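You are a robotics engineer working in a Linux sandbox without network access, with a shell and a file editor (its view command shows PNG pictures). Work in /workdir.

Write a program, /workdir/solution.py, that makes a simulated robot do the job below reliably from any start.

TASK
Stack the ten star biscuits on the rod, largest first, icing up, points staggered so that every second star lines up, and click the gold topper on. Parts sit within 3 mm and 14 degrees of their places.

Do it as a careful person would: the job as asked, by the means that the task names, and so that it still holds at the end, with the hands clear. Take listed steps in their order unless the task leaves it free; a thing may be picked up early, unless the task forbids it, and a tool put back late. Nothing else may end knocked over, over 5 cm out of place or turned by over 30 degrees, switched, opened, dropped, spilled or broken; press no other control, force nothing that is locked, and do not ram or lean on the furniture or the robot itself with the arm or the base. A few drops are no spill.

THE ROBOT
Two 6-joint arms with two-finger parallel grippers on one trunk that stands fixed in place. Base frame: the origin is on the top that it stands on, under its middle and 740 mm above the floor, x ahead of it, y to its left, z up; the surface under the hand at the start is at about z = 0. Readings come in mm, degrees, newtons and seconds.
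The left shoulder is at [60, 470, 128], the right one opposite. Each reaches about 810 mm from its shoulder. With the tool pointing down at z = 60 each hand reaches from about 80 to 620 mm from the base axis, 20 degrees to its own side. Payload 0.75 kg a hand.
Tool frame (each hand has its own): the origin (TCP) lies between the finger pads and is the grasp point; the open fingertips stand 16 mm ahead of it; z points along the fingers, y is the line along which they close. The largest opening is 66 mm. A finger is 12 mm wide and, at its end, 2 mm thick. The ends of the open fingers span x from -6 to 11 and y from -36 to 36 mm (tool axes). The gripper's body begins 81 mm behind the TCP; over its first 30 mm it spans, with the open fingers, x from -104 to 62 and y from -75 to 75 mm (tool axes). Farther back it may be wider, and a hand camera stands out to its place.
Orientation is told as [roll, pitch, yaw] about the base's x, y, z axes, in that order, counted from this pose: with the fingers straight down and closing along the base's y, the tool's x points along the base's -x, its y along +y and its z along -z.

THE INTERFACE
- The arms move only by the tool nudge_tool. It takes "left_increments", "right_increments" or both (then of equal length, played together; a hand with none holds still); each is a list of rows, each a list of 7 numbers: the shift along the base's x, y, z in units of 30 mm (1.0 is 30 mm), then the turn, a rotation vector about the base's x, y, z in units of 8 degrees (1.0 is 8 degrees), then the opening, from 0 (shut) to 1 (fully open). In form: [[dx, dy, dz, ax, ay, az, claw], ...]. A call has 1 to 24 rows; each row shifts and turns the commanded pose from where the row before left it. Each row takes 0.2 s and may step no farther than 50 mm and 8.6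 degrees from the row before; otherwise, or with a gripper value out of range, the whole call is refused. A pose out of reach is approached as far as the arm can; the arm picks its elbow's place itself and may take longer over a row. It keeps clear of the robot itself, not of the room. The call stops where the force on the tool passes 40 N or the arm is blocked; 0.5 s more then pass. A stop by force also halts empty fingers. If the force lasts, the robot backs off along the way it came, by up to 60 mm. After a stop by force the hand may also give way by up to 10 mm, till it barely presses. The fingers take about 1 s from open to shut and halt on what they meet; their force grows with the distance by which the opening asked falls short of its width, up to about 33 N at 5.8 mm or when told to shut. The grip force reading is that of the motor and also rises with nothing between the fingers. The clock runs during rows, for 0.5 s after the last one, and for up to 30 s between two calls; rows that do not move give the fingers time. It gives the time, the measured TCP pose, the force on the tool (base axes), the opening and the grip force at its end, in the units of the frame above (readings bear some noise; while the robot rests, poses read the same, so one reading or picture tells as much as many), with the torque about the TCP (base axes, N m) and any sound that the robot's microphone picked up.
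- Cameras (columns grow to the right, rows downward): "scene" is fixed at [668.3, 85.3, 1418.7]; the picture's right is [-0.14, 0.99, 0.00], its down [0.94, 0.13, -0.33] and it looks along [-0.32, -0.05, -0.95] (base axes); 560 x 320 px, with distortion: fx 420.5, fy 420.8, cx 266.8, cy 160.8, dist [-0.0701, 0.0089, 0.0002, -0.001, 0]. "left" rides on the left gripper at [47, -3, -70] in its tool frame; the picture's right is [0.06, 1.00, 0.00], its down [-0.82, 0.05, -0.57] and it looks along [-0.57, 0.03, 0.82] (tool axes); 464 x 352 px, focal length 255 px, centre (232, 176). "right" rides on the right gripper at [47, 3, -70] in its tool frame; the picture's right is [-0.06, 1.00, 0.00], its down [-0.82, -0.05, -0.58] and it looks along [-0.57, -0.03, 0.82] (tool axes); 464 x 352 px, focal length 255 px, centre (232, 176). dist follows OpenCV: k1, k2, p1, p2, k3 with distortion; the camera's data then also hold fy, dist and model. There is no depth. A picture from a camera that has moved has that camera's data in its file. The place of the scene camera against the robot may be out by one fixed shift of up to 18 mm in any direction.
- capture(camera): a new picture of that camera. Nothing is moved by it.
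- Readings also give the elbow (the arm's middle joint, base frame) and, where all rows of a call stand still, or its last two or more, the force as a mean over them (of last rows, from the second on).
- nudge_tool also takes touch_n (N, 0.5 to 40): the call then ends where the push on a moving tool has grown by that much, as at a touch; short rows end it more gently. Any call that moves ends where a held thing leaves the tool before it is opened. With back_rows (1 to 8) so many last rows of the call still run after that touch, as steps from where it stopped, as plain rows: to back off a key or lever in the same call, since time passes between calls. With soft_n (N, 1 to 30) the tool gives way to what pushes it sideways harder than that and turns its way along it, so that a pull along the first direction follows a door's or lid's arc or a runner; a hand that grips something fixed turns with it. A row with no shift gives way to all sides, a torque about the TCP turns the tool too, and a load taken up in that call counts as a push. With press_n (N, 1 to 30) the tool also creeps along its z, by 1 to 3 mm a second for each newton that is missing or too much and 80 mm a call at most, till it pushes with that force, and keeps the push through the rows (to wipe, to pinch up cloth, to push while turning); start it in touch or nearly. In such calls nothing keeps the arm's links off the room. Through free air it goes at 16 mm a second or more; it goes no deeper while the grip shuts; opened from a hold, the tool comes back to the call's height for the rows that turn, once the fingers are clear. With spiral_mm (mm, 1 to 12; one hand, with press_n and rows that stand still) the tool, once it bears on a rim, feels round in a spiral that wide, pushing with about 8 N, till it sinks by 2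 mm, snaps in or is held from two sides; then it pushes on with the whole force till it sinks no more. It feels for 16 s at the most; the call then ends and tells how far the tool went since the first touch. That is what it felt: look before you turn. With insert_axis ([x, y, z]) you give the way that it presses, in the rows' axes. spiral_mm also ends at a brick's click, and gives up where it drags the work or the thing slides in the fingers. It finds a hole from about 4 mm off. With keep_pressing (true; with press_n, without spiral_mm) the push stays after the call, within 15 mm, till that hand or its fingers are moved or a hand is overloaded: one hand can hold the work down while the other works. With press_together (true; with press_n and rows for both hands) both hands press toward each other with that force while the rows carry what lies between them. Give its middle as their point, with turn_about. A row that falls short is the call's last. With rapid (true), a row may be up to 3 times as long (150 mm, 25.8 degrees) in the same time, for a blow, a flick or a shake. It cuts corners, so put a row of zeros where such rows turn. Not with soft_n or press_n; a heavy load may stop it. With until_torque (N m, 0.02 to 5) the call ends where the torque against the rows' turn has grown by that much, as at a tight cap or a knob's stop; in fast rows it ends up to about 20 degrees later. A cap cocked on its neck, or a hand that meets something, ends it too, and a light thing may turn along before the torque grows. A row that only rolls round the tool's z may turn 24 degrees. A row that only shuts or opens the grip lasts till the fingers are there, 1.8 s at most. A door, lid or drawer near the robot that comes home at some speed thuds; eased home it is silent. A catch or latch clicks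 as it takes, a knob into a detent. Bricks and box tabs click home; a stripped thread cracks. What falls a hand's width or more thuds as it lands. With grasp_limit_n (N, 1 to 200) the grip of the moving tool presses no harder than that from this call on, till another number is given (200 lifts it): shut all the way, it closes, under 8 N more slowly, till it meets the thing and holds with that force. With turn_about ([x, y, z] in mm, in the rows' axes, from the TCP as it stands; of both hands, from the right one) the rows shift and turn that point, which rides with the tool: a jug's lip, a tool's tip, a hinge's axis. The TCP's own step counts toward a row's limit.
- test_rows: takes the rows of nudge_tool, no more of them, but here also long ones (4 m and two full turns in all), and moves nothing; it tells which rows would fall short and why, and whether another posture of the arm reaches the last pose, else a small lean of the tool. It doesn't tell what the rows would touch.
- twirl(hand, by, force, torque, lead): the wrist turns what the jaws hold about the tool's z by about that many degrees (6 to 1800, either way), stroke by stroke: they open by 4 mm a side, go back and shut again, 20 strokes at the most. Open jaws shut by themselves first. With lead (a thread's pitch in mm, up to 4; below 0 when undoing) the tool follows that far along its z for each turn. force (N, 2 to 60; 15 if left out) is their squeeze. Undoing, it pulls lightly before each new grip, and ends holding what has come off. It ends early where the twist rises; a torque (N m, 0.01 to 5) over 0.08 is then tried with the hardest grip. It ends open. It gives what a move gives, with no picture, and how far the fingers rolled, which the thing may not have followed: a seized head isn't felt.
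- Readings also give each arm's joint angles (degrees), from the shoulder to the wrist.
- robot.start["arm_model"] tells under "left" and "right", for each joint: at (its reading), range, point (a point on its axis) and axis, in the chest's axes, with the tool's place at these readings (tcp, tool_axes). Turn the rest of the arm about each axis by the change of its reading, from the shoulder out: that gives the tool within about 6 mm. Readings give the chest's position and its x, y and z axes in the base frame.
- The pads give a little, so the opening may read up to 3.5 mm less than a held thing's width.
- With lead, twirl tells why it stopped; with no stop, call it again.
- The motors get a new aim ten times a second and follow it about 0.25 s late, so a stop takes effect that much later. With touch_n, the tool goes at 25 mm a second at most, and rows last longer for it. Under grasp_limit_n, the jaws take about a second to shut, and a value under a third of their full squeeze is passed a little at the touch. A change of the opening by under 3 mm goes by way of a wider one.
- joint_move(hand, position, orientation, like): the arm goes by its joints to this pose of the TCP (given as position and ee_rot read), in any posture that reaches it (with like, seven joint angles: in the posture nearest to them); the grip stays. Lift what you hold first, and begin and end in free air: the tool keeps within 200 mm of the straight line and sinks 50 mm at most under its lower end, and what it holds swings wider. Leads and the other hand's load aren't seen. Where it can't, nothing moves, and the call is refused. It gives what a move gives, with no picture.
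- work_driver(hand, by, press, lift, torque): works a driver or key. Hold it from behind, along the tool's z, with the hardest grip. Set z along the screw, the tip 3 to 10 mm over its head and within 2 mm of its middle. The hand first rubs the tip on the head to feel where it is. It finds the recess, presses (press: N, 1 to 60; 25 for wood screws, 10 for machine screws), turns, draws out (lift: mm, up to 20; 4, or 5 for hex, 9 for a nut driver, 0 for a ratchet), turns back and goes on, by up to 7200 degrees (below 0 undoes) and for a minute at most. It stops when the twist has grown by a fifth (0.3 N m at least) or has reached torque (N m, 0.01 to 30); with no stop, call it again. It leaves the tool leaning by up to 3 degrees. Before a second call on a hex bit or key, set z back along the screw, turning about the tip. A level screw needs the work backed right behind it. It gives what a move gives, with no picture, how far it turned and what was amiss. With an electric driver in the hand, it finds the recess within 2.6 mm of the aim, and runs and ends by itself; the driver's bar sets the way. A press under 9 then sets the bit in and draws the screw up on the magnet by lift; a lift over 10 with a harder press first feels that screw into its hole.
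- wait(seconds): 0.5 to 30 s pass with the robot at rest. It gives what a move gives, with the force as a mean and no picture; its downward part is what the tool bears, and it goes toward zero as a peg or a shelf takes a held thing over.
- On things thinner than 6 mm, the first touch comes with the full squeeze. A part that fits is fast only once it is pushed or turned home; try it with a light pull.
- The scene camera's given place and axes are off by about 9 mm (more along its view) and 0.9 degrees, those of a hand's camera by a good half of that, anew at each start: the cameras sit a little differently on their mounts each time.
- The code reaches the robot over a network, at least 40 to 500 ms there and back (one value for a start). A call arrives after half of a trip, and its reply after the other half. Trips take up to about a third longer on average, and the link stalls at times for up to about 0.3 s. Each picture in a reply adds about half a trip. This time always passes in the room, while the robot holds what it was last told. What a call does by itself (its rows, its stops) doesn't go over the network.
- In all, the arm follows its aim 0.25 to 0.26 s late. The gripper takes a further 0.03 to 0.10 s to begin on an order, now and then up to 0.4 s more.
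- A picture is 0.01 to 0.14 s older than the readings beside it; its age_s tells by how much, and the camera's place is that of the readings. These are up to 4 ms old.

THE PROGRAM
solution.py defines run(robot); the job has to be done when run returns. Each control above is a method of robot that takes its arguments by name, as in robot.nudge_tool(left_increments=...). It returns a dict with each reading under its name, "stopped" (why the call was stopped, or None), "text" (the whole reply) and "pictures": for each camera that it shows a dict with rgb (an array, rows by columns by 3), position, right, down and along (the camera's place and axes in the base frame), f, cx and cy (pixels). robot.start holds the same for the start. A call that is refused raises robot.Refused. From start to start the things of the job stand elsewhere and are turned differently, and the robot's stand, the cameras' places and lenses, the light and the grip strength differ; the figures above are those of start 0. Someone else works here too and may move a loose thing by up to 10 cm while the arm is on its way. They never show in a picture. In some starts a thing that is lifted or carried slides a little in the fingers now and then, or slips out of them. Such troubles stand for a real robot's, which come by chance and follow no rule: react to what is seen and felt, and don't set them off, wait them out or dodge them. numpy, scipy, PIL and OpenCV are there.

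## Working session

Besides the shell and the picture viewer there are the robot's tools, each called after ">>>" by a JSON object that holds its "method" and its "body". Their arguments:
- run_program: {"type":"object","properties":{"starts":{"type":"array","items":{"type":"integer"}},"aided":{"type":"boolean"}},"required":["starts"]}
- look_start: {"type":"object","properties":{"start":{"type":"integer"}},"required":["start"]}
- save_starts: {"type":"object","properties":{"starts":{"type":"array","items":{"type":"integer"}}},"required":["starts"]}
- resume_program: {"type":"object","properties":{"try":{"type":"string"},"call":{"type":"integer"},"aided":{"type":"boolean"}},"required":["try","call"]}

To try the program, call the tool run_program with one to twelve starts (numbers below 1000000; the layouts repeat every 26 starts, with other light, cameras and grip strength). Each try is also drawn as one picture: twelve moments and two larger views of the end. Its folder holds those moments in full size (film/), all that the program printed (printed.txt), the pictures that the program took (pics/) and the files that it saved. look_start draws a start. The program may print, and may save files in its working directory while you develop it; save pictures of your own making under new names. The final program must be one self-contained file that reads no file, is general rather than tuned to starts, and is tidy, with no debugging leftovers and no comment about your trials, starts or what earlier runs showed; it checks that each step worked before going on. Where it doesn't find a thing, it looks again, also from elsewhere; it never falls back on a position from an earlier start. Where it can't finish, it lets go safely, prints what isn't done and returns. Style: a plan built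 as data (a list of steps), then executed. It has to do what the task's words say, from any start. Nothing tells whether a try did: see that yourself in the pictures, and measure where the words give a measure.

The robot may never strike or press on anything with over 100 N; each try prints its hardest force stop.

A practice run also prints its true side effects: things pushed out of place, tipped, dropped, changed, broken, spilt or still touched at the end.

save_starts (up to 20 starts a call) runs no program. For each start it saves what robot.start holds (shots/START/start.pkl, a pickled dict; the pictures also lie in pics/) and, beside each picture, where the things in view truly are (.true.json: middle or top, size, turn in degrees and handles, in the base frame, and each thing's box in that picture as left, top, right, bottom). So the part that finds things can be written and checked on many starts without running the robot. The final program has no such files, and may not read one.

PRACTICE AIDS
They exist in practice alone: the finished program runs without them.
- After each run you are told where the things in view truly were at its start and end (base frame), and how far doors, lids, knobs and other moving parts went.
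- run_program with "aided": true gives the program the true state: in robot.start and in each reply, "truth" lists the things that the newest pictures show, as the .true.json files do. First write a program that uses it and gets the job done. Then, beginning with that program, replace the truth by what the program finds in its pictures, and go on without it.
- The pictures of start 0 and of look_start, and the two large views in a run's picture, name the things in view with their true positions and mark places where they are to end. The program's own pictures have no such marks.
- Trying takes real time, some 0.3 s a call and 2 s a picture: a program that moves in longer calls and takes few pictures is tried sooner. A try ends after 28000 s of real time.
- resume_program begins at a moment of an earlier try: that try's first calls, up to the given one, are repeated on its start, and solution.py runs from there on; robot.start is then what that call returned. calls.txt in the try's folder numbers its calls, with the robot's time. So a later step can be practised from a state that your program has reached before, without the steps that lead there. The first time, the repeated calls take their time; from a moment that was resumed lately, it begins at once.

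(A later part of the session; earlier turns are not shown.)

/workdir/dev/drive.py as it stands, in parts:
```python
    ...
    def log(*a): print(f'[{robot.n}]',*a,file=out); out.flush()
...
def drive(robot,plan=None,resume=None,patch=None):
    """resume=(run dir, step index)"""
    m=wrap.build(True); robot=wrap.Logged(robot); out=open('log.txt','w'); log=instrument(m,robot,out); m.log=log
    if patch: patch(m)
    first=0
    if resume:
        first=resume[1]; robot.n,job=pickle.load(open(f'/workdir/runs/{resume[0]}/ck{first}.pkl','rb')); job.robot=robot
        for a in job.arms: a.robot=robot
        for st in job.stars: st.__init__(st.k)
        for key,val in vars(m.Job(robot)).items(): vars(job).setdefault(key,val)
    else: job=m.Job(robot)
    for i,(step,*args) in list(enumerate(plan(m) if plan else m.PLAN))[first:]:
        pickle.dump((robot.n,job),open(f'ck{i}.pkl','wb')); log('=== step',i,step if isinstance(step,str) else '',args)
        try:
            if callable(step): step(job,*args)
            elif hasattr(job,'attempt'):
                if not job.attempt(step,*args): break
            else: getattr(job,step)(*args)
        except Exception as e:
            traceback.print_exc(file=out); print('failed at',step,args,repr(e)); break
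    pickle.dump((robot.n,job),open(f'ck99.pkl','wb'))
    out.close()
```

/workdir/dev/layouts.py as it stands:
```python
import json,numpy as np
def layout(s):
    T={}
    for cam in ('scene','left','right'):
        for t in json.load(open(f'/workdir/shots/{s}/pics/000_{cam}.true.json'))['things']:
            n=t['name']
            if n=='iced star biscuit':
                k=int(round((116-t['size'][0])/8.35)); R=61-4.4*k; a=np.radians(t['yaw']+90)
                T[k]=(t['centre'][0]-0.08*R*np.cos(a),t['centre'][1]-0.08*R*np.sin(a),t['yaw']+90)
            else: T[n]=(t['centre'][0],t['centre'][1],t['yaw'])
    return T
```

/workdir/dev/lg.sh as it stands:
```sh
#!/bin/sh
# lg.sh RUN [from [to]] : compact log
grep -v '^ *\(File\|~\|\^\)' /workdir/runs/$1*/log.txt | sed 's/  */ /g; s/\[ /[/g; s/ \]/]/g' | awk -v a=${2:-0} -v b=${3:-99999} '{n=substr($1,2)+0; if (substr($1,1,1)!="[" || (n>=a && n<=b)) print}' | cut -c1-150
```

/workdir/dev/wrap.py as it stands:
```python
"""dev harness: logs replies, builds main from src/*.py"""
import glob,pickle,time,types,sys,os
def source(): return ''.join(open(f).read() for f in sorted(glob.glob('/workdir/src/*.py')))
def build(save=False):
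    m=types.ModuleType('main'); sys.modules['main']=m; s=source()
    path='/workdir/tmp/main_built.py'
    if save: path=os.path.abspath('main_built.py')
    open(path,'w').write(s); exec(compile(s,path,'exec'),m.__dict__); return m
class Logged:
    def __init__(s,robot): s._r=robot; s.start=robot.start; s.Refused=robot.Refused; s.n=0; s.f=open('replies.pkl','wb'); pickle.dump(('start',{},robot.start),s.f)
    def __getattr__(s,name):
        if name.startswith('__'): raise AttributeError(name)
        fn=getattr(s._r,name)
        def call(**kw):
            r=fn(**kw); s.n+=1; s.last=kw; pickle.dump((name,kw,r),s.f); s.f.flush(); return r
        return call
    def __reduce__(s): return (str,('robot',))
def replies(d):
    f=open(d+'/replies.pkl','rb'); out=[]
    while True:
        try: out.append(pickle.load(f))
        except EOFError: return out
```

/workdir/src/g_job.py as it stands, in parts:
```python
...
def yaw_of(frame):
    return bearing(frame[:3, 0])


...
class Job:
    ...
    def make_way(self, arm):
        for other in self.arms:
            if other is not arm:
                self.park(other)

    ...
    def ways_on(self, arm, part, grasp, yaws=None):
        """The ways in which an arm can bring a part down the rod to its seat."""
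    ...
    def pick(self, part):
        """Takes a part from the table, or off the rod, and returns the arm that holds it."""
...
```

```bash
cd /workdir && cat src/c_vision.py src/d_calibration.py
```

```text
# ---------------------------------------------------------------- pictures

def camera_pose(picture):
    axes = np.array([picture["right"], picture["down"], picture["along"]]).T
    return pose(picture["position"], Rotation.from_matrix(axes).as_matrix())


def sample(image, pixels):
    """Interpolates an image at pixel positions; NaN outside it."""
    return ndimage.map_coordinates(image, [pixels[..., 1] - 0.5, pixels[..., 0] - 0.5], order=1, cval=np.nan)


class View:
    """A picture from a hand's camera with the posture at which it was taken."""

    def __init__(self, arm, picture, angles):
        self.arm, self.angles, self.width = arm, angles, arm.width
        self.rgb = picture["rgb"].astype(np.float32)
        self.focal, self.centre = picture["f"], np.array([picture["cx"], picture["cy"]])
        red, green, blue = np.moveaxis(self.rgb, -1, 0)
        self.vivid = green - 0.4 * red - 0.6 * blue    # near zero for wood, dough and all greys
        self.warmth = (red - blue) / (red + green + blue + 20)
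        self.greener = green - red
        dark = (cv2.GaussianBlur(self.rgb.max(-1), (0, 0), 1) < 0.45 * np.percentile(self.rgb.max(-1), 80))
        labels, _ = ndimage.label(dark & (self.vivid < 12) & (np.abs(red - blue) < 25))
        self.fingers = ndimage.binary_dilation((np.bincount(labels.ravel()) > 3000)[labels] & (labels > 0),
                                               iterations=3)

    @property
    def tool(self):
        return self.arm.tool(self.angles)

    @property
    def camera(self):
        return self.tool @ self.arm.mount()

    def project(self, points, camera=None):
        local = carry(np.linalg.inv(self.camera if camera is None else camera), points)
        return local[..., :2] / np.maximum(local[..., 2:], 1e-3) * self.focal + self.centre

    def shows(self, pixels):
        """Which pixels lie in the picture and clear of the fingers."""
        return sample(self.fingers.astype(np.float32), pixels) < 0.01

    def rays(self, pixels):
        """Lines of sight in the camera's frame."""
        return np.c_[(pixels - self.centre) / self.focal, np.ones(len(pixels))]

    def cast(self, pixels, height, camera=None):
        """Where lines of sight meet a level plane, and the size of a pixel there."""
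        camera = self.camera if camera is None else camera
        rays = self.rays(pixels) @ camera[:3, :3].T
        depth = (height - camera[2, 3]) / np.minimum(rays[:, 2], -1e-3)
        return camera[:3, 3] + rays * depth[:, None], np.abs(depth) / self.focal

    def edges(self, image, points, tangents, reach, camera=None):
        """Seeks the steepest rise of an image across the projected edges of a model."""
        pixels = self.project(points, camera)
        along = self.project(points + 0.01 * tangents, camera) - pixels
        normals = along[:, ::-1] * [-1, 1] / (np.linalg.norm(along, axis=1)[:, None] + 1e-12)
        offsets = np.arange(-reach - 1, reach + 1.1, 0.5)
        profiles = sample(cv2.GaussianBlur(image, (0, 0), 0.7), pixels[:, None] + normals[:, None] * offsets[:, None])
        rises = np.nan_to_num(profiles[:, 3:] - profiles[:, :-3])
        best = np.clip(rises.argmax(1), 1, rises.shape[1] - 2)
        before, rise, after = (rises[np.arange(len(best)), best + step] for step in (-1, 0, 1))
        offset = offsets[best] + 0.75 + 0.25 * (after - before) / np.maximum(2 * rise - before - after, 1e-6)
        peak = (rise >= before) & (rise >= after)
        return Edges(self, pixels + normals * np.where(peak, offset, 0)[:, None], normals, rise * peak)

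    def outlines(self, mask, least):
        """Sub-pixel outlines of the vivid blobs in a mask, less what borders on the fingers."""
        labels, _ = ndimage.label(mask)
        for label, box in enumerate(ndimage.find_objects(labels), 1):
            box = tuple(slice(max(side.start - 4, 0), side.stop + 4) for side in box)
            blob, vivid = labels[box] == label, self.vivid[box]
            core = ndimage.binary_erosion(blob).astype(np.float32)
            if blob.sum() < least or not core.any():
                continue
            weight = cv2.GaussianBlur(core, (0, 0), 4)
            level = vivid - cv2.GaussianBlur(vivid * core, (0, 0), 4) / (weight + 1e-6) / 2
            usable = ndimage.binary_dilation(blob, iterations=2) & (weight > 1e-3) & ~self.fingers[box]
            points = []
            for step, (a, b) in (((1, 0), (np.s_[:, :-1], np.s_[:, 1:])), ((0, 1), (np.s_[:-1], np.s_[1:]))):
                crossing = (level[a] * level[b] < 0) & usable[a] & usable[b]
                share = level[a][crossing] / (level[a][crossing] - level[b][crossing])
                points.append(np.argwhere(crossing)[:, ::-1] + np.outer(share, step))
            corner = np.array([box[1].start, box[0].start]) + 0.5
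            yield np.vstack(points) + corner, np.argwhere(blob)[:, ::-1] + corner

    def icing(self):
        return self.outlines((self.vivid > 20) & (self.greener > 8), 70)

    def gold(self):
        return self.outlines((self.vivid > 0.07 * self.rgb.sum(-1) + 2) & (self.greener < 0) & (self.warmth > 0.28), 50)


@dataclass
class Edges:
    """Where the edges of a model were found in a picture, and how strong they are."""
    view: View
    pixels: np.ndarray
    normals: np.ndarray
    strength: np.ndarray

    def errors(self, points, camera=None):
        return ((self.view.project(points, camera) - self.pixels) * self.normals).sum(1)


def finger_outline(width):
    """Points and tangents on the outline of both fingers, as the hand's camera sees it."""
    points, tangents = [], []
    for side in (-1, 1):
        inner, outer = np.array([0, side * width / 2, 0]), np.array([0, side * (width / 2 + 1.47), 0])
        for corner, way, spots, sense in (
                (TIP_FRONT + inner, [-0.35, 0.1 * side, -1], np.linspace(3, 30, 12), 1),
                (TIP_FRONT + inner, [1, 0, 0], np.linspace(2, 8, 10), -1),
                (TIP_BACK + outer, [0.2, 0.45 * side, -1], np.linspace(3, 22, 12), -1)):
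            points.append(corner + np.outer(spots, way))
            tangents.append(np.outer(np.full(len(spots), sense * side), way))
    return np.vstack(points), np.vstack(tangents)


def icing_error(points, notch):
    """Signed distance of points in a star's frame from the nearest edge of its icing."""
    radius = np.hypot(points[:, 0], points[:, 1])
    angle = np.abs(wrap(np.arctan2(points[:, 1], points[:, 0]), 0.4 * np.pi))
    flank = radius * np.sin(angle + FLANK) - notch * np.sin(0.2 * np.pi + FLANK)
    return np.where(radius < (ICING_HOLE + notch) / 2, ICING_HOLE - radius, flank)


def on_straight_edges(points, notch):
    """False near the points' ends, where the pearls sit."""
    return np.hypot(points[:, 0], points[:, 1]) < 2.0 * notch - 5.0


@dataclass
class Sighting:
    """A star as one picture shows it."""
    view: View
    outline: np.ndarray
    place: np.ndarray    # x, y, yaw and the radius of the icing's notches
    misfit: float
    share: float         # how much of the outline is seen

    @property
    def frame(self):
        return flat_pose(*self.place[:2], 0, self.place[2])


def fit_flat_star(view, outline, guesses, height=THICK):
    """Fits a level star to an outline, from the best of some guesses."""
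    points, pixel = view.cast(outline[::max(1, len(outline) // 200)], height)

    def local(place):
        cos, sin = np.cos(np.radians(place[2])), np.sin(np.radians(place[2]))
        return (points[:, :2] - place[:2]) @ np.array([[cos, -sin], [sin, cos]])

    def cost(place):
        return np.minimum(np.abs(icing_error(local(place), place[3]) / pixel), 4).mean()

    place = min(guesses, key=cost)
    place = solve(lambda p: (icing_error(local(p), p[3]) / pixel, []), place, (3.0, 1.5))
    used = on_straight_edges(local(place), place[3])
    if used.sum() < 15:
        return None
    place = solve(lambda p: ((icing_error(local(p), p[3]) / pixel)[used], []), place, (0.6,))
    errors = np.abs(icing_error(local(place), place[3]) / pixel)
    spots = local(place)[(errors < 1.5) & (np.hypot(*local(place).T) > 0.8 * place[3])]
    sectors = np.bincount((np.degrees(np.arctan2(spots[:, 1], spots[:, 0])) % 360 // 18).astype(int), minlength=20)
    return Sighting(view, outline, place, np.percentile(errors[used], 70), (sectors > 0).mean())


def flat_stars(view, height=THICK):
    """All stars that lie level in a picture and show most of their outline."""
    found = []
    for outline, area in view.icing():
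        points, pixel = view.cast(area, height)
        if len(outline) < 30 or pixel.max() > 2.6:
            continue
        middle = points[:, :2].mean(0)
        size = np.sqrt(((points[:, :2] - middle) ** 2).sum(1).mean()) / 1.07
        guesses = [np.r_[middle + size * np.array([dx, dy]), yaw, size * scale]
                   for yaw in range(0, 72, 12) for scale in (0.95, 1.1)
                   for dx, dy in ((0, 0), (0.25, 0), (-0.25, 0), (0, 0.25), (0, -0.25))]
        star = fit_flat_star(view, outline, guesses, height)
        if star and star.misfit < 0.9 and star.share >= 0.7 and 7 < star.place[3] < 36:
            found.append(star)
    return found


# ---------------------------------------------------------------- calibration

def find_fingers(arm, views):
    """Places the camera on its mount by the fingers' outline; returns the misfit of a calibration."""
    image = np.percentile([view.rgb.max(-1) for view in views], 70, axis=0)
    points, tangents = finger_outline(np.mean([view.width for view in views]))
    for reach in (25, 8, 3):
        edges = views[0].edges(image, points, tangents, reach, arm.mount())

        def errors(calibration):
            return edges.errors(points, arm.mount(calibration))[edges.strength > 10] / 0.4

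        arm.calibration[12:] = solve(lambda mount: (errors(np.r_[np.zeros(12), mount]), mount / Arm.SPREAD[12:]),
                                     arm.calibration[12:], (reach, 1.5))
    if (np.abs(errors(arm.calibration)) < 2).sum() < 0.7 * len(points):
        raise Trouble(f"the {arm.side} camera does not show the fingers")
    return errors


def group(sightings, reach):
    """Sorts sightings into lists that show the same star, the most alike first."""
    places = np.array([sighting.place for sighting in sightings])
    gaps = places[:, None] - places[None]
    sizes = np.log(places[:, 3])
    unlike = np.sqrt((gaps[..., :2] ** 2).sum(-1) + (4 * wrap(gaps[..., 2], 72)) ** 2
                     + (200 * (sizes[:, None] - sizes[None])) ** 2)
    views = np.array([id(sighting.view) for sighting in sightings])
    unlike[views[:, None] == views[None]] = 1e4
    labels = fcluster(linkage(unlike[np.triu_indices(len(places), 1)], "average"), reach, "distance")
    return [[s for s, own in zip(sightings, labels) if own == label] for label in np.unique(labels)]


def adjust(arms, finger_errors, groups, notches=None):
    """Fits the arms' calibrations so that all sightings of a star agree, with its size if given."""
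    sightings = [sighting for members in groups for sighting in members]
    star = np.repeat(np.arange(len(groups)), [len(members) for members in groups])
    first = np.array([groups[index][0].place[2] for index in star])
    fifths = np.exp(0.4j * np.pi * np.arange(5))
    rays = []
    for sighting, yaw in zip(sightings, first):
        x, y, own, notch = sighting.place
        corners = x + 1j * y + 1.3 * notch * np.exp(1j * np.radians(yaw + wrap(own - yaw, 72))) * fifths
        view = sighting.view
        rays.append(view.rays(view.project(np.c_[corners.real, corners.imag, np.full(5, THICK)])))
    rays = np.array(rays)
    angles = np.array([sighting.view.angles for sighting in sightings])
    owner = np.array([arms.index(sighting.view.arm) for sighting in sightings])
    members = star == np.arange(len(groups))[:, None]

    def cast(values):
        cameras = np.zeros((len(sightings), 4, 4))
        for index, (arm, calibration) in enumerate(zip(arms, values.reshape(len(arms), -1))):
            cameras[owner == index] = arm.tool(angles[owner == index], calibration) @ arm.mount(calibration)
        lines = rays @ cameras[:, :3, :3].transpose(0, 2, 1)
        depth = (THICK - cameras[:, 2, 3:]) / lines[..., 2]
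        points = cameras[:, None, :3, 3] + lines * depth[..., None]
        corners = points[..., 0] + 1j * points[..., 1]
        return corners, corners.mean(1), (corners / fifths).mean(1), depth.mean(1) / 250

    def residuals(values):
        corners, middle, arrow, pixel = cast(values)
        weights = members / pixel ** 2
        weights /= weights.sum(1)[:, None]
        mean = weights @ arrow
        if notches is not None:
            mean *= 1.3 * np.array(notches) / np.abs(mean)
        errors = np.r_[(middle - (weights @ middle)[star]) / np.hypot(0.3 * pixel, 0.3),
                       (arrow - mean[star]) / (0.15 * pixel + 0.004 * np.abs(arrow))]
        calibrations = values.reshape(len(arms), -1)
        fingers = [misfit(calibration) for misfit, calibration in zip(finger_errors, calibrations)]
        return np.r_[errors.real, errors.imag, np.concatenate(fingers)], (calibrations / Arm.SPREAD).ravel()

    values = solve(residuals, np.concatenate([arm.calibration for arm in arms]),
                   (40, 10, 3) if notches is None else (2,), 3)
    for arm, calibration in zip(arms, values.reshape(len(arms), -1)):
        arm.calibration = calibration
    _, middle, arrow, _ = cast(values)
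    for sighting, centre, pointer in zip(sightings, middle, arrow):
        guess = np.array([centre.real, centre.imag, np.angle(pointer, deg=True), abs(pointer) / 1.3])
        sighting.place = (fit_flat_star(sighting.view, sighting.outline, [guess]) or sighting).place
    return residuals(values)[0]
```

```bash
cd /workdir && cat src/e_parts.py src/f_room.py; cat dev/off.py; cat solution.py; ls runs | tail -30
```

```text
# ---------------------------------------------------------------- finding the parts

def ring(radius, height, count=16):
    angles = np.arange(count) * 2 * np.pi / count
    return np.c_[radius * np.cos(angles), radius * np.sin(angles), np.full(count, float(height))]


def topper_pieces(tip=18.2, notch=9.9, middle=27.6, thick=8.2, radius=8.8, socket=12.0):
    """The topper as convex pieces; its frame sits under the socket, with x along the plate."""
    pieces = [np.vstack([ring(radius, 0), ring(radius, socket)])]
    for angle in range(90, 450, 72):
        kite = [(0, 0), (notch, angle - 36), (tip, angle - 1.5), (tip, angle + 1.5), (notch, angle + 36)]
        pieces.append(np.array([[reach * direction(turn)[0], side, middle + reach * direction(turn)[1]]
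                                for reach, turn in kite for side in (-thick / 2, thick / 2)]))
    return pieces


class Star:
    """Biscuit number k, counted from the largest: its shape, its grasp and its looks."""

    period = 72

    def __init__(self, k):
        self.k, self.name, self.notch = k, f"star {k + 1}", ICING_NOTCH[k]
        self.seat = BASE_TOP + THICK * k
        self.span = 2 * NOTCH_RADIUS[k] * np.sin(0.4 * np.pi) + 5.3    # between the two notches that are gripped
        self.tight = self.span > OPENING - 3    # the fingers go in with their corners first and wedge
        self.leans = (27,) if self.tight else (30, 24, 36, 42) if k < 5 else (24, 18, 30, 12, 36, 42)    # the best first
        self.opening = min(OPENING, self.span + 13)
        kite = [(0, 0), (NOTCH_RADIUS[k], -36), (TIP_RADIUS[k], -2), (TIP_RADIUS[k], 2), (NOTCH_RADIUS[k], 36)]
        self.pieces = [np.array([reach * direction(angle + turn) + [0, 0, height]
                                 for reach, turn in kite for height in (0, THICK)]) for angle in range(0, 360, 72)]
        self.corners = np.vstack(self.pieces)
        self.balls = np.c_[np.vstack([ring(radius, THICK / 2, 5) for radius in np.arange(TIP_RADIUS[k] - 5, 0, -9)]),
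                           np.full(5 * len(np.arange(TIP_RADIUS[k] - 5, 0, -9)), 7.0)]

    def fingers_at(self, behind, height, lean):
        """The tool's pose in the star's frame, by where the fingertips' back corners lie to two notches."""
        turn = hand_turn(0, lean)
        return pose([-NOTCH_RADIUS[self.k] * np.cos(0.4 * np.pi) - behind, 0, height] - turn @ TIP_BACK, turn)

    def grasp(self, lean, height=1.8):
        if self.tight:
            return self.fingers_at(8.3, 5.0, lean)
        length = (hand_turn(0, lean) @ (TIP_FRONT - TIP_BACK))[0]
        return self.fingers_at(length - min(2.4, (self.opening - self.span) / 3), height, lean)

    def gate(self, lean):
        """The pose at which the fingertips just enter the notches."""
        return self.fingers_at(2.8, THICK - 1, 38) if self.tight else self.grasp(lean, THICK - 1)

    def exits(self):
        """Further poses that letting go needs."""
        return [self.fingers_at(6.0, 6.5, 48)] if self.tight else []

    @staticmethod
    def outlines(view):
        return view.icing()

    def errors(self, view, pixels, frame):
        """Pixel distances from the icing's outline, with the star at a frame relative to the camera."""
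        camera = np.linalg.inv(frame)
        probes = np.vstack([pixels, pixels + [0.02, 0], pixels + [0, 0.02]])
        top, foot = (view.cast(probes, height, camera)[0] for height in (THICK, THICK - ICING_THICK))
        error, across, down = np.minimum(icing_error(top, self.notch), icing_error(foot, self.notch)).reshape(3, -1)
        errors = 0.02 * error / (np.hypot(across - error, down - error) + 1e-9)
        return errors, on_straight_edges(top[:len(pixels)], self.notch)

    def expected(self, view, frame):
        """Pixels at which the outline should show."""
        root = self.notch * direction(36)
        flank = root + np.outer(np.linspace(0.1, 1.0, 6) * self.notch, direction(-np.degrees(FLANK)))
        points = np.vstack([flank * [1, side, 0] @ spin([0, 0, turn]).T + [0, 0, THICK]
                            for side in (-1, 1) for turn in range(0, 360, 72)])
        return view.project(carry(frame, points), np.eye(4))


class Topper:
    """The gold topper: its shape, its grasp and its looks."""

    name, period = "the topper", 180
    seat = BASE_TOP + THICK * STARS
    span, opening, tight, leans = 8.0, 40.0, False, (12, 0, 24, 36)
    pieces = topper_pieces()
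    corners = np.vstack(pieces)
    balls = np.array([[0, 0, 8, 11], [0, 0, 28, 19]])

    @staticmethod
    def grasp(lean):
        """The tool's pose in the topper's frame: the fingertips on the plate's faces, over the socket."""
        turn = hand_turn(0, lean)
        return pose([0, 0, 23] - turn @ (TIP_FRONT + TIP_BACK) / 2, turn)

    def gate(self, lean):
        return shifted(self.grasp(lean), [0, 0, 20])

    @staticmethod
    def exits():
        return []

    @staticmethod
    def outlines(view):
        return view.gold()

    def hulls(self, view, frame):
        for piece in self.pieces:
            corners = view.project(carry(frame, piece), np.eye(4))
            yield corners[cv2.convexHull(corners.astype(np.float32), returnPoints=False)[:, 0]]

    def errors(self, view, pixels, frame):
        distances = []
        for hull in self.hulls(view, frame):
            normals = (np.roll(hull, -1, 0) - hull)[:, ::-1] * [1, -1]
            normals /= np.linalg.norm(normals, axis=1)[:, None] + 1e-9
            distances.append((pixels @ normals.T - (hull * normals).sum(1)).max(1))
        return np.min(distances, 0), np.ones(len(pixels), bool)

    def expected(self, view, frame):
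        pixels = np.vstack([hull + (np.roll(hull, -1, 0) - hull) * share
                            for hull in self.hulls(view, frame) for share in (0.2, 0.5, 0.8)])
        return pixels[self.errors(view, pixels, frame)[0] > -0.01]


def locate(shape, views, guesses, spread):
    """Fits a part's pose to pictures, from the best guess; `spread` tells how far it may differ.

    Returns the pose and the share of the outline in sight that bears it out.
    """
    inverses = [np.linalg.inv(view.camera) for view in views]
    outlines = [np.vstack([np.zeros((0, 2))] + [outline for outline, _ in shape.outlines(view)]) for view in views]

    def misses(frame):
        gaps = [np.zeros(0)]
        for view, inverse, outline in zip(views, inverses, outlines):
            pixels = shape.expected(view, inverse @ frame)
            pixels = pixels[view.shows(pixels)]
            gaps.append(np.linalg.norm(pixels[:, None] - outline, axis=2).min(1, initial=99))
        gaps = np.concatenate(gaps)
        return np.r_[gaps, np.full(max(0, 18 - len(gaps)), 99)]

    def errors(values, chosen):
        frame = nudged(guess, values[:6])
        return [shape.errors(view, pixels, inverse @ frame) for view, inverse, pixels in zip(views, inverses, chosen)]

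    guess = min(guesses, key=lambda frame: np.minimum(misses(frame), 10).mean())
    spread = np.r_[spread, 0.02]    # the last value is the blur's shift of the edges, in pixels
    values = np.zeros(7)
    for reach in (12, 5, 2, 1):
        chosen = [outline[(np.abs(error) < reach) & (sure | (reach > 2))]
                  for outline, (error, sure) in zip(outlines, errors(values, outlines))]
        chosen = [pixels[::1 + len(pixels) // 300] for pixels in chosen]
        values = solve(lambda v: ((np.concatenate([error for error, _ in errors(v, chosen)]) + 0.1 - v[6]) / (0.4 * reach),
                                  v / spread), values, (1.0,), 4)
    frame = nudged(guess, values[:6])
    return frame, (misses(frame) < 1.2).mean()


def find_topper(views):
    """The pose of the upright topper, or None."""
    spots = [view.cast(area.mean(0)[None], 24.0)[0][0] for view in views for _, area in view.gold()]
    spots = np.array([spot for spot in spots if in_reach(spot)]).reshape(-1, 3)
    near = np.linalg.norm(spots[:, None] - spots, axis=2) < 20
    for index in np.argsort(-near.sum(1))[:4]:
        x, y, _ = np.median(spots[near[index]], axis=0)
        seeing = [view for view in views if view.shows(view.project([[x, y, 0], [x, y, 46]])).all()]
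        seeing = sorted(seeing, key=lambda view: np.linalg.norm(view.camera[:3, 3] - [x, y, 0]))[:3]
        guesses = [flat_pose(x + dx, y + dy, 0, yaw) for yaw in range(0, 180, 15)
                   for dx in (-3, 0, 3) for dy in (-3, 0, 3)]
        frame, share = locate(Topper(), seeing, guesses, [5, 5, 1, 0.3, 0.3, 20])
        if share > 0.6:
            return frame
    return None


def in_reach(point):
    return -130 < point[0] < 740 and abs(point[1]) < 620


def find_rod(views):
    """Where the pictures show a thin, upright strip of wood over the bare stand, or None."""
    grid = np.stack(np.meshgrid(np.arange(70, 470, 3.0), np.arange(-260, 260, 3.0), [0.0]), -1).reshape(-1, 3)
    votes = np.zeros(len(grid))
    for view in views:
        camera = view.camera
        warmth = np.where(view.fingers, np.nan, view.warmth)
        aside = np.cross(grid - camera[:3, 3], [0, 0, 1])
        aside *= 10 / np.linalg.norm(aside, axis=1)[:, None]
        for height in np.linspace(BASE_TOP + 10, ROD_TOP - 10, 6):
            left, middle, right = (sample(warmth, view.project(grid + side * aside + [0, 0, height], camera))
                                   for side in (-1, 0, 1))
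            votes += np.nan_to_num(np.clip(middle - np.maximum(left, right), -0.05, 0.12) * (middle > 0.12))
    return np.r_[grid[votes.argmax(), :2], ROD_TOP] if votes.max() > 0.8 else None


def fit_rod(views, guess, spread, length):
    """Fits the rod's tip to the outline of its upper length; returns it and the share that bears it out."""
    cameras = [view.camera for view in views]
    arc = np.radians(np.linspace(-50, 50, 9))[:, None]
    depths = np.linspace(3, length, 12)[:, None] * [0, 0, 1]

    def outline(tip, camera):
        away = direction(bearing(tip - camera[:3, 3]))
        aside = np.cross([0, 0, 1], away)
        rim = np.cos(arc) * away + np.sin(arc) * aside
        points = np.vstack([ROD_RADIUS * aside - depths, -ROD_RADIUS * aside - depths, 3.6 * rim - [0, 0, 0.7]])
        upward = np.tile([0, 0, 1], (len(depths), 1))
        return tip + points, np.vstack([-upward, upward, np.cross([0, 0, 1], rim)])

    def errors(values):
        return np.array([edges.errors(outline(values[:3], camera)[0], camera)
                         for edges, camera in zip(found, cameras)]) - values[3]

    start = values = np.r_[guess, 0]
    for reach in (8, 3, 2) if spread[0] > 1 else (3, 2):
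        found = [view.edges(-view.warmth, *outline(values[:3], camera), reach, camera)
                 for view, camera in zip(views, cameras)]
        shown = np.array([view.shows(edges.pixels) for view, edges in zip(views, found)])
        used = shown & (np.array([edges.strength for edges in found]) > 0.025)
        values = solve(lambda v: (errors(v)[used] / 0.4, (v - start) / np.r_[spread, 0.3]), values, (reach, 1.0))
    good = used & (np.abs(errors(values)) < 0.7)
    return values[:3], good.sum() / max(shown.sum(), 15)


# ---------------------------------------------------------------- keeping clear

def slab(outline, half_width):
    return np.array([[x, side * half_width, z] for x, z in outline for side in (-1, 1)], float)


def hand_pieces(width):
    """The hand as convex pieces in the tool's frame, the fingers first."""
    finger = np.array([[x, width / 2 + y, z] for xs, ys, z in (
        ((-1.3, 8.7), (0, 1.5), 17.2), ((-18, 19), (4, 23), -30), ((-36, 31), (4, 28), -82)) for x in xs for y in ys])
    return [finger, finger * [1, -1, 1],
            slab([(-40, -82), (31, -82), (-40, -114), (31, -114)], 75),
            slab([(30, -90), (50, -68), (63, -78), (55, -96), (30, -112)], 14),
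            slab([(-98, -88), (-61, -105), (-122, -135), (-85, -153), (-30, -125), (-30, -150)], 33),
            slab([(-34, -112), (34, -112), (-34, -228), (34, -228)], 34)]


def column(x, y, heights, radius):
    return np.array([[x, y, height, radius] for height in heights], float)


class Room:
    """Knows where things are, and moves the arms round them."""

    def __init__(self, arms):
        self.arms = arms
        self.loose = {}     # the pose of each part on the table
        self.stack = {}     # the pose of each part on the rod
        self.tip = None     # of the rod

    def obstacles(self, but=()):
        """Everything as balls (x, y, z, radius)."""
        balls = [column(0, 0, range(110, 600, 15), 20), column(0, 0, (5, 25), 52), column(0, 0, (55, 80), 38)]
        balls += [column(*arm.chain.shoulder[:2], (0,), 108) for arm in self.arms]
        if self.tip is not None:
            disc = np.vstack([ring(59, 11, 40), ring(42, 11, 24)]) + self.tip * [1, 1, 0]
            balls += [np.c_[disc, np.full(len(disc), 12.0)],
                      column(*self.tip[:2], np.arange(ROD_TOP - 3, 15, -6), ROD_RADIUS + 0.5)]
        balls += [np.c_[carry(frame, part.balls[:, :3]), part.balls[:, 3]]
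                  for part, frame in [*self.loose.items(), *self.stack.items()] if part not in but]
        return np.vstack(balls)

    def clearance(self, arm, postures, pieces, but=()):
        """The least gap, at each posture, between the pieces of a hand or its forearm and the rest."""
        postures, balls = np.array(postures), self.obstacles(but)
        tools = arm.tool(postures)
        local = (balls[:, :3] - tools[:, None, :3, 3]) @ tools[:, :3, :3]
        gaps = []
        for corners in pieces:
            planes = ConvexHull(corners).equations
            gaps.append(((local @ planes[:, :3].T + planes[:, 3]).max(-1) - balls[:, 3]).min(-1))
        joints = arm.chain.pivots(postures)[1]
        for share in np.linspace(0, 0.8, 9):
            spots = joints[:, 4] + share * (joints[:, 2] - joints[:, 4])
            gaps.append((np.linalg.norm(spots[:, None] - balls[:, :3], axis=2) - balls[:, 3]).min(-1) - 36)
        return np.min(gaps, axis=0)

    def go(self, arm, posture):
        """Takes an arm to a posture, straight if that is clear and else over the top."""
        pieces = hand_pieces(max(arm.width, arm.claw * OPENING))
        if arm.part:
            pieces.append(carry(arm.held, arm.part.corners))

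        def gaps(postures):
            tools = arm.tool(np.array(postures))
            lowest = (np.vstack(pieces) @ tools[:, 2, :3].T).min(0) + tools[:, 2, 3]
            return np.minimum(self.clearance(arm, postures, pieces), lowest)

        def above(angles, height):
            frame = arm.tool(angles)
            inward = -direction(bearing(frame[:3, 3] - arm.chain.shoulder))
            lift = [0, 0, max(0, height - frame[2, 3])]
            options = (arm.posture(shifted(frame, lift + back * inward)) for back in range(0, 200, 25))
            return next((option for option in options if option is not None), angles)

        ends = gaps([arm.angles, posture])
        best = (-np.inf, None)
        for height in (0, 100, 160, 215, 250, 290):
            corners = [arm.angles, above(arm.angles, height), above(posture, height), posture]
            path = np.vstack([np.linspace(a, b, 2 + int(np.abs(b - a).max() / 1.5)) for a, b in zip(corners, corners[1:])])
            tools = arm.tool(path)[:, :3, 3]
            wanted = np.minimum.reduce([np.full(len(path), 30.0)] + [
                gap - 1 + 0.15 * np.linalg.norm(tools - end, axis=1) for gap, end in zip(ends, tools[[0, -1]])])
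            spare = gaps(path)
            if (spare - wanted).min() > best[0]:
                best = ((spare - wanted).min(), corners, spare.min())
            if best[0] > 0:
                break
        if best[0] < 0 and best[2] < min(3, *ends):
            raise Trouble(f"the {arm.side} arm has no clear way")
        corners = best[1]
        arm.travel(*[later for earlier, later in zip(corners, corners[1:]) if np.abs(later - earlier).max() > 0.3]
                   or [posture])
import sys,pickle; sys.path.insert(0,'/workdir/dev')
import wrap; m=wrap.build(); import numpy as np, cv2
from layouts import layout
np.set_printoptions(precision=2,suppress=True,linewidth=170)
class R: pass
def load(d):
    rep=wrap.replies(d); r=R(); r.start=rep[0][2]
    arms={s:m.Arm(r,s) for s in('left','right')}; views=[]
    for i,(name,kw,x) in enumerate(rep[1:],1):
        if name=='capture':
            if kw['camera']=='scene': continue
            a=arms[kw['camera']]; v=m.View(a,x['pictures'][a.side],a.angles); v.n=i; views.append(v)
        elif 'left_position' in x:
            for a in arms.values():
                if a.side+'_increments' in kw or name=='wait': a.read(x)
    return r,arms,views
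def draw(v,pts=(),scale=2,cols=((0,0,255),(255,0,0),(0,255,255),(255,0,255))):
    im=cv2.resize(v.rgb.astype(np.uint8)[:,:,::-1],None,fx=scale,fy=scale,interpolation=cv2.INTER_CUBIC)
    for P,c in zip(pts,cols):
        for p in np.reshape(P,(-1,2)):
            if np.isfinite(p).all() and np.abs(p).max()<3000: cv2.circle(im,(int(p[0]*scale),int(p[1]*scale)),1,c,-1)
    return im
def sheet(ims,cols,out='/workdir/tmp/a.png'):
    ims=list(ims)
    while len(ims)%cols: ims.append(ims[0]*0)
    cv2.imwrite(out,np.vstack([np.hstack(ims[i:i+cols]) for i in range(0,len(ims),cols)]))
def loadck(d,ck=99):
    """job from a checkpoint + the views of that run, with that job's calibration"""
    _,job=pickle.load(open(f'/workdir/runs/{d}/ck{ck}.pkl','rb')); rep=wrap.replies('/workdir/runs/'+d); views={}
    first=min(int(l[1:l.index(']')]) for l in open(f'/workdir/runs/{d}/log.txt') if l[0]=='[')
    arms={a.side:a for a in job.arms}
    for i,(name,kw,x) in enumerate(rep):
        if name=='capture':
            if kw['camera']=='scene': continue
            a=arms[kw['camera']]; p=x['pictures'][a.side]; q=a.chain.refine(m.camera_pose(p)@np.linalg.inv(a.lens),a.angles); views[first+i]=m.View(a,p,q)
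        elif 'left_position' in x:
            for a in arms.values(): a.read(x)
    return job,views
import sys; sys.path.insert(0,'/workdir/dev')
import drive
def run(robot): drive.drive(robot,lambda m:m.PLAN[:11],('010_start1',1),patch=lambda m:setattr(m,'TRIES',3))
007_start0
007_start3
008_start3
009_start0
009_start1
009_start11
009_start6
010_start0
010_start1
011_start1
012_start1
013_start1
014_start1
015_start1
016_start1
017_start1
018_start1
019_start1
020_start1
021_start1
022_start1
023_start1
024_start1
025_start1
026_start1
027_start1
028_start1
029_start1
030_start1
031_start1
```

```bash
cd /workdir && sed -i 's/for key,val in vars(m.Job(robot)).items(): vars(job).setdefault(key,val)/for key,val in dict(last_seen={},vacated=[]).items(): vars(job).setdefault(key,val)/' dev/drive.py && grep -n setdefault dev/drive.py
```

```text
2:import os; os.environ.setdefault('OMP_NUM_THREADS','1')
53:        for key,val in dict(last_seen={},vacated=[]).items(): vars(job).setdefault(key,val)
```

>>> {"method": "resume_program", "body": {"try": "010_start1", "call": 52}}

```text
start 1: the program ran to its end; ended at 836 s after 432 calls; force stops 0; side effects: none; picture: runs/032_start1/film.png
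truly, at the start (base frame, mm): biscuit tree stand middle [263.0, 5.0, 77.0], turned 15.0 degrees; iced star biscuit middle [304.0, -345.0, 6.0], turned 157.0 degrees; iced star biscuit middle [212.0, 190.0, 6.0], turned -32.0 degrees; iced star biscuit middle [488.0, 380.0, 6.0], turned 16.0 degrees; iced star biscuit middle [490.0, -117.0, 6.0], turned 128.0 degrees; iced star biscuit middle [289.0, 383.0, 6.0], turned -109.0 degrees; iced star biscuit middle [101.0, -31.0, 6.0], turned 10.0 degrees; iced star biscuit middle [447.0, 87.0, 6.0], turned 127.0 degrees; iced star biscuit middle [170.0, -178.0, 6.0], turned 68.0 degrees; iced star biscuit middle [430.0, 272.0, 6.0], turned -100.0 degrees; iced star biscuit middle [344.0, 244.0, 6.0], turned 4.0 degrees; star topper middle [-30.0, 93.0, 23.0], turned -89.0 degrees
truly, at the end (base frame, mm): biscuit tree stand middle [262.0, 4.0, 77.0], turned 15.0 degrees; iced star biscuit middle [266.0, 0.0, 28.0], turned -129.0 degrees; iced star biscuit middle [263.0, 8.0, 40.0], turned -21.0 degrees; iced star biscuit middle [261.0, 9.0, 52.0], turned 16.0 degrees; iced star biscuit middle [258.0, 2.0, 64.0], turned 124.0 degrees; iced star biscuit middle [265.0, 2.0, 76.0], turned -128.0 degrees; iced star biscuit middle [263.0, 7.0, 88.0], turned -20.0 degrees; iced star biscuit middle [261.0, 1.0, 100.0], turned 160.0 degrees; iced star biscuit middle [260.0, 6.0, 112.0], turned 52.0 degrees; iced star biscuit middle [263.0, 3.0, 124.0], turned -128.0 degrees; iced star biscuit middle [262.0, 6.0, 136.0], turned -21.0 degrees; star topper middle [-30.0, 93.0, 23.0], turned -89.0 degrees
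```

```bash
cd /workdir && dev/lg.sh 032 | grep -E 'PROBE|TROUB|Error|rod|grip 0|choose|==='; cat runs/032_start1/printed.txt
```

```text
[52] === step 1 stack [0]
[52] choose star 1 right [302.89 -343.56 0. 0. 0. -41.63] lean 27
[66] grip 0.0 -> 65.6 31.5
[72] rod [262.68 0.98 151.58] share 0.94 2
[78] PROBE star 1 right True
[93] === step 2 stack [1]
[93] choose star 2 right [210.64 182.65 0. 0. 0. 57.57] lean 30
[105] grip 0.0 -> 61.2 32.3
[111] rod [262.71 0.54 151.43] share 0.95 2
[119] PROBE star 2 right True
[130] === step 3 stack [2]
[130] choose star 3 left [491.97 369.62 0. 0. 0. -38.4] lean 30
[139] grip 0.0 -> 56.9 32.5
[146] rod [261.93 -0.88 153.4] share 0.89 2
[156] PROBE star 3 left False
[168] PROBE star 3 left True
[179] === step 4 stack [3]
[179] choose star 4 right [491.38 -119.86 0. 0. 0. 73.45] lean 30
[190] grip 0.0 -> 52.1 32.9
[196] rod [262.28 -0.45 151.66] share 0.81 2
[206] PROBE star 4 right False
[215] PROBE star 4 right False
[225] PROBE star 4 right True
[234] === step 5 stack [4]
[234] choose star 5 left [288.16 380.15 0. 0. 0. -19.41] lean 24
[244] grip 0.0 -> 47.5 33.1
[250] rod [261.77 -0.64 153.59] share 0.75 2
[259] PROBE star 5 left True
[268] === step 6 stack [5]
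[268] choose star 6 right [101.23 -37.19 0. 0. 0. 99.2] lean 24
[278] grip 0.0 -> 43.4 32.9
[284] rod [262.2 -1.11 152.12] share 0.67 2
[293] PROBE star 6 right False
[303] PROBE star 6 right True
[312] === step 7 stack [6]
[312] choose star 7 left [448.81 82.78 0. 0. 0. -71.52] lean 24
[322] grip 0.0 -> 38.7 32.8
[328] rod [261.52 -0.79 153.79] share 0.91 2
[336] PROBE star 7 left True
[345] === step 8 stack [7]
[345] choose star 8 left [170.91 -181.79 0. 0. 0. -58.7] lean 30
[354] grip 0.0 -> 34.3 33.3
[360] rod [260.65 -0.98 154.03] share 0.92 2
[369] PROBE star 8 left False
[384] PROBE star 8 left False
[393] PROBE star 8 left False
[404] PROBE star 8 left True
[411] === step 9 stack [8]
[411] choose star 9 left [429.37 267.91 0. 0. 0. -10.24] lean 18
[420] grip 0.0 -> 30.4 33.4
[426] rod [261.61 -1.01 153.89] share 0.91 2
[433] PROBE star 9 left False
[444] PROBE star 9 left True
[451] === step 10 stack [9]
[451] choose star 10 left [345.99 236.87 0. 0. 0. -50.89] lean 18
[460] grip 0.0 -> 24.8 32.9
[466] rod [260.88 -1.14 153.93] share 0.88 2
[477] PROBE star 10 left True
```

View /workdir/runs/032_start1/film.png

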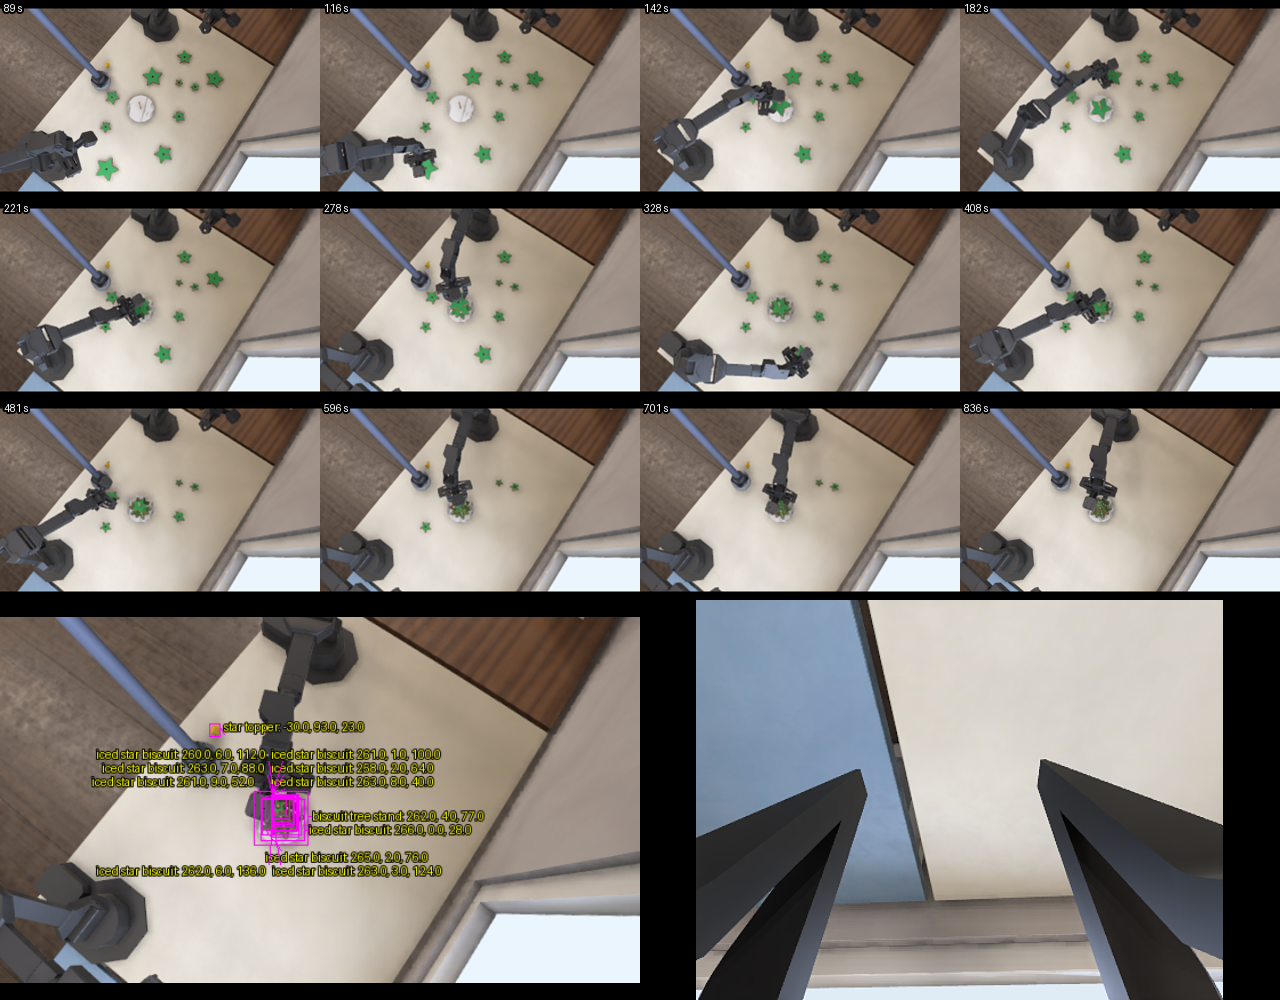

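```bash
cd /workdir; dev/lg.sh 032 451 500; tail -3 runs/032_start1/calls.txt; ls runs/032_start1 | head -30
cat > solution.py <<'E'
import sys; sys.path.insert(0,'/workdir/dev')
import drive
def plan(m):
    def s1(job): job.pick(job.topper)
    def s2(job):
        arm=next(a for a in job.arms if a.part); part=job.topper
        ways = job.ways_on(arm, part, m.np.linalg.inv(arm.held))
        job.yaw = m.yaw_of(ways[0][1]); m.log('yaw',job.yaw)
        job.make_way(arm); job.aim(arm, job.yaw)
    return [(None,)]*99+[(s1,),(s2,)]
def run(robot): drive.drive(robot,plan,('032_start1',99))
E
```

```text
[451] locate star 9 [262.3 -1. 117.3 -0.8 -0.1 33.2] 0.82 in hand [39.4 2.9 -74.1 -0.2 -15.4 76.2] w 44.2
[451] === step 10 stack [9]
[451] choose star 10 left [345.99 236.87 0. 0. 0. -50.89] lean 18
[453] locate star 10 [345.2 236.4 -1.8 -0.1 0.1 -51.] 0.85 in hand [21.3 2.6 -78.3 0.9 -6.3 -0.3] w 65.9
[454] glide z=41.3 err [-0.7 -0. -0.9 -0. 0.2 -0.7] F [1.2 -1.6 5.9]
[455] locate star 10 [345.3 236.3 -0.9 -0.3 0.1 -50.9] 0.85 in hand [9.6 0.3 -40.5 -0.2 -6.4 0.8] w 39.3
[456] plunge -4.5 err [-0.2 -0.5 3.6 -0.2 1.2 -1.2] F [-2.7 4. 2.]
[456] centre err [-0.2 -0.5 3.6 -0.2 1.2 -1.2] q [37. 5. 126. 6. 35. -24.]
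[457] plunge 3.0 err [-1.9 -1.6 -3.1 -0.4 2.2 -1.6] F [-4.9 3.4 1.3]
[458] glide z=21.5 err [1. -0.8 -0.5 -0. -0.1 -0.1] F [1.1 -0.8 5.8]
[459] plunge 0.0 err [0.5 -0.9 -1. -0.1 0. 0.1] F [-2.5 2.3 6.5]
[460] grip 0.0 -> 24.8 32.9
[461] glide z=64.9 err [1.7 1.1 2.2 -0.1 -0.4 -0.] F [0. -0.7 -8.1]
[462] locate star 10 [346.9 229.9 48. -1.1 -0.4 -51.2] 0.96 in hand [12.4 -0. -19. -0.1 -6.7 -0.3] w 24.8
[464] locate star 10 [232.4 -6.6 182.8 0.8 -0.5 -74.4] 0.96 in hand [14. 0.2 -19.9 0.2 -6.8 0.1] w 24.7
[466] locate star 10 [289.9 11.4 192.6 0.1 -0. -75.1] 0.96 in hand [14. 0.2 -19.8 0.4 -6.9 0.1] w 24.7
[466] rod [260.88 -1.14 153.93] share 0.88 2
[467] glide z=190.3 err [-1.4 -0.3 4. -0.1 -0.1 -0.] F [7.5 -14.8 4.2]
[468] locate star 10 [258.1 1.6 173.7 -0. 0.3 -75.] 0.96 in hand [14. 0.2 -19.8 0.3 -6.8 0.2] w 24.8
[469] plunge -5.5 err [-1.8 -1.8 3.7 -0.4 1.6 -0.] F [-2.4 7.8 -0.4]
[471] centre err [-0.8 0.3 2.5 -0.1 1.3 0.2] q [66. 18. 77. 0. 72. -12.]
[472] plunge 2.5 err [-0.9 -0.2 -2.8 -0.2 1.9 0.1] F [-0.9 -0.4 4.1]
[473] locate star 10 [259.4 -0.9 152. 1.5 0.6 -74.7] 0.96 in hand [13.9 0.2 -19.8 0.3 -7.1 0.3] w 24.7
[474] plunge 4.5 err [-0.2 0. -3.2 -0.2 1.9 0.2] F [-4.1 10.7 -1.1]
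[475] locate star 10 [259.8 -1.8 151.4 0.9 0.5 -74.8] 0.94 in hand [13.8 0.2 -19.5 0.2 -7.6 0.2] w 24.7
[476] plunge 9.0 err [1.1 0.9 -8.1 -0.2 2.3 0.2] F [-0.1 2.6 1.4]
[477] locate star 10 [261.4 -3.8 145.3 -4.7 -0.7 -75.5] 0.94 in hand [14.9 -0. -17.8 -0.1 -14.1 -0.7] w 24.8
[477] PROBE star 10 left True
[478] glide z=156.8 err [1.5 1.2 -1. 0.1 -0.3 -0.] F [-2.2 9.8 -1.9]
[479] locate star 10 [261.4 -2.8 135.6 -0.2 -0.3 -75.1] 0.94 in hand [14.8 -0.1 -17.7 -0.1 -14.2 -0.8] w 24.8
[480] plunge 0.0 err [1.4 1.2 -0.6 0.2 0.3 -0.1] F [0.9 0.9 2.7]
[481] grip 39.2 -> 38.9 0.0
[482] glide z=163.0 err [-0.8 -0.6 1.6 0.1 -0.1 -0.1] F [1.6 -2.4 -5.8]
[483] glide z=209.1 err [0.7 0.4 3. 0.2 -0.7 0.3] F [-0.2 -0.2 -6.3]
[484] locate star 10 [260.5 -2. 129. -0.5 0.7 68.5] 0.80 in hand [38.4 0.1 -76.6 -1.3 -15. 141.5] w 38.9
482 832.4 s nudge_tool
483 834.8 s nudge_tool
484 835.1 s capture
calls.txt
ck1.pkl
ck10.pkl
ck2.pkl
ck3.pkl
ck4.pkl
ck5.pkl
ck6.pkl
ck7.pkl
ck8.pkl
ck9.pkl
ck99.pkl
film
film.png
follow.pkl
log.txt
main_built.py
pics
printed.txt
replies.pkl
solution.py
```

>>> {"method": "resume_program", "body": {"try": "032_start1", "call": 484}}

```text
start 1: the program ran to its end; ended at 827 s after 0 calls; force stops 0; side effects: none; picture: runs/033_start1/film.png
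truly, at the start (base frame, mm): biscuit tree stand middle [263.0, 5.0, 77.0], turned 15.0 degrees; iced star biscuit middle [304.0, -345.0, 6.0], turned 157.0 degrees; iced star biscuit middle [212.0, 190.0, 6.0], turned -32.0 degrees; iced star biscuit middle [488.0, 380.0, 6.0], turned 16.0 degrees; iced star biscuit middle [490.0, -117.0, 6.0], turned 128.0 degrees; iced star biscuit middle [289.0, 383.0, 6.0], turned -109.0 degrees; iced star biscuit middle [101.0, -31.0, 6.0], turned 10.0 degrees; iced star biscuit middle [447.0, 87.0, 6.0], turned 127.0 degrees; iced star biscuit middle [170.0, -178.0, 6.0], turned 68.0 degrees; iced star biscuit middle [430.0, 272.0, 6.0], turned -100.0 degrees; iced star biscuit middle [344.0, 244.0, 6.0], turned 4.0 degrees; star topper middle [-30.0, 93.0, 23.0], turned -89.0 degrees
truly, at the end (base frame, mm): biscuit tree stand middle [262.0, 4.0, 77.0], turned 15.0 degrees; iced star biscuit middle [267.0, 0.0, 28.0], turned -128.0 degrees; iced star biscuit middle [263.0, 8.0, 40.0], turned -20.0 degrees; iced star biscuit middle [261.0, 9.0, 52.0], turned 16.0 degrees; iced star biscuit middle [258.0, 2.0, 64.0], turned 124.0 degrees; iced star biscuit middle [265.0, 2.0, 76.0], turned -128.0 degrees; iced star biscuit middle [263.0, 8.0, 88.0], turned -16.0 degrees; iced star biscuit middle [261.0, 1.0, 100.0], turned 164.0 degrees; iced star biscuit middle [260.0, 6.0, 112.0], turned 56.0 degrees; iced star biscuit middle [263.0, 3.0, 124.0], turned -130.0 degrees; iced star biscuit middle [263.0, 6.0, 136.0], turned -20.0 degrees; star topper middle [-30.0, 93.0, 23.0], turned -89.0 degrees
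failed at <function plan.<locals>.s1 at 0x7fc4ce82a520> [] Trouble('the left arm has no clear way')
```

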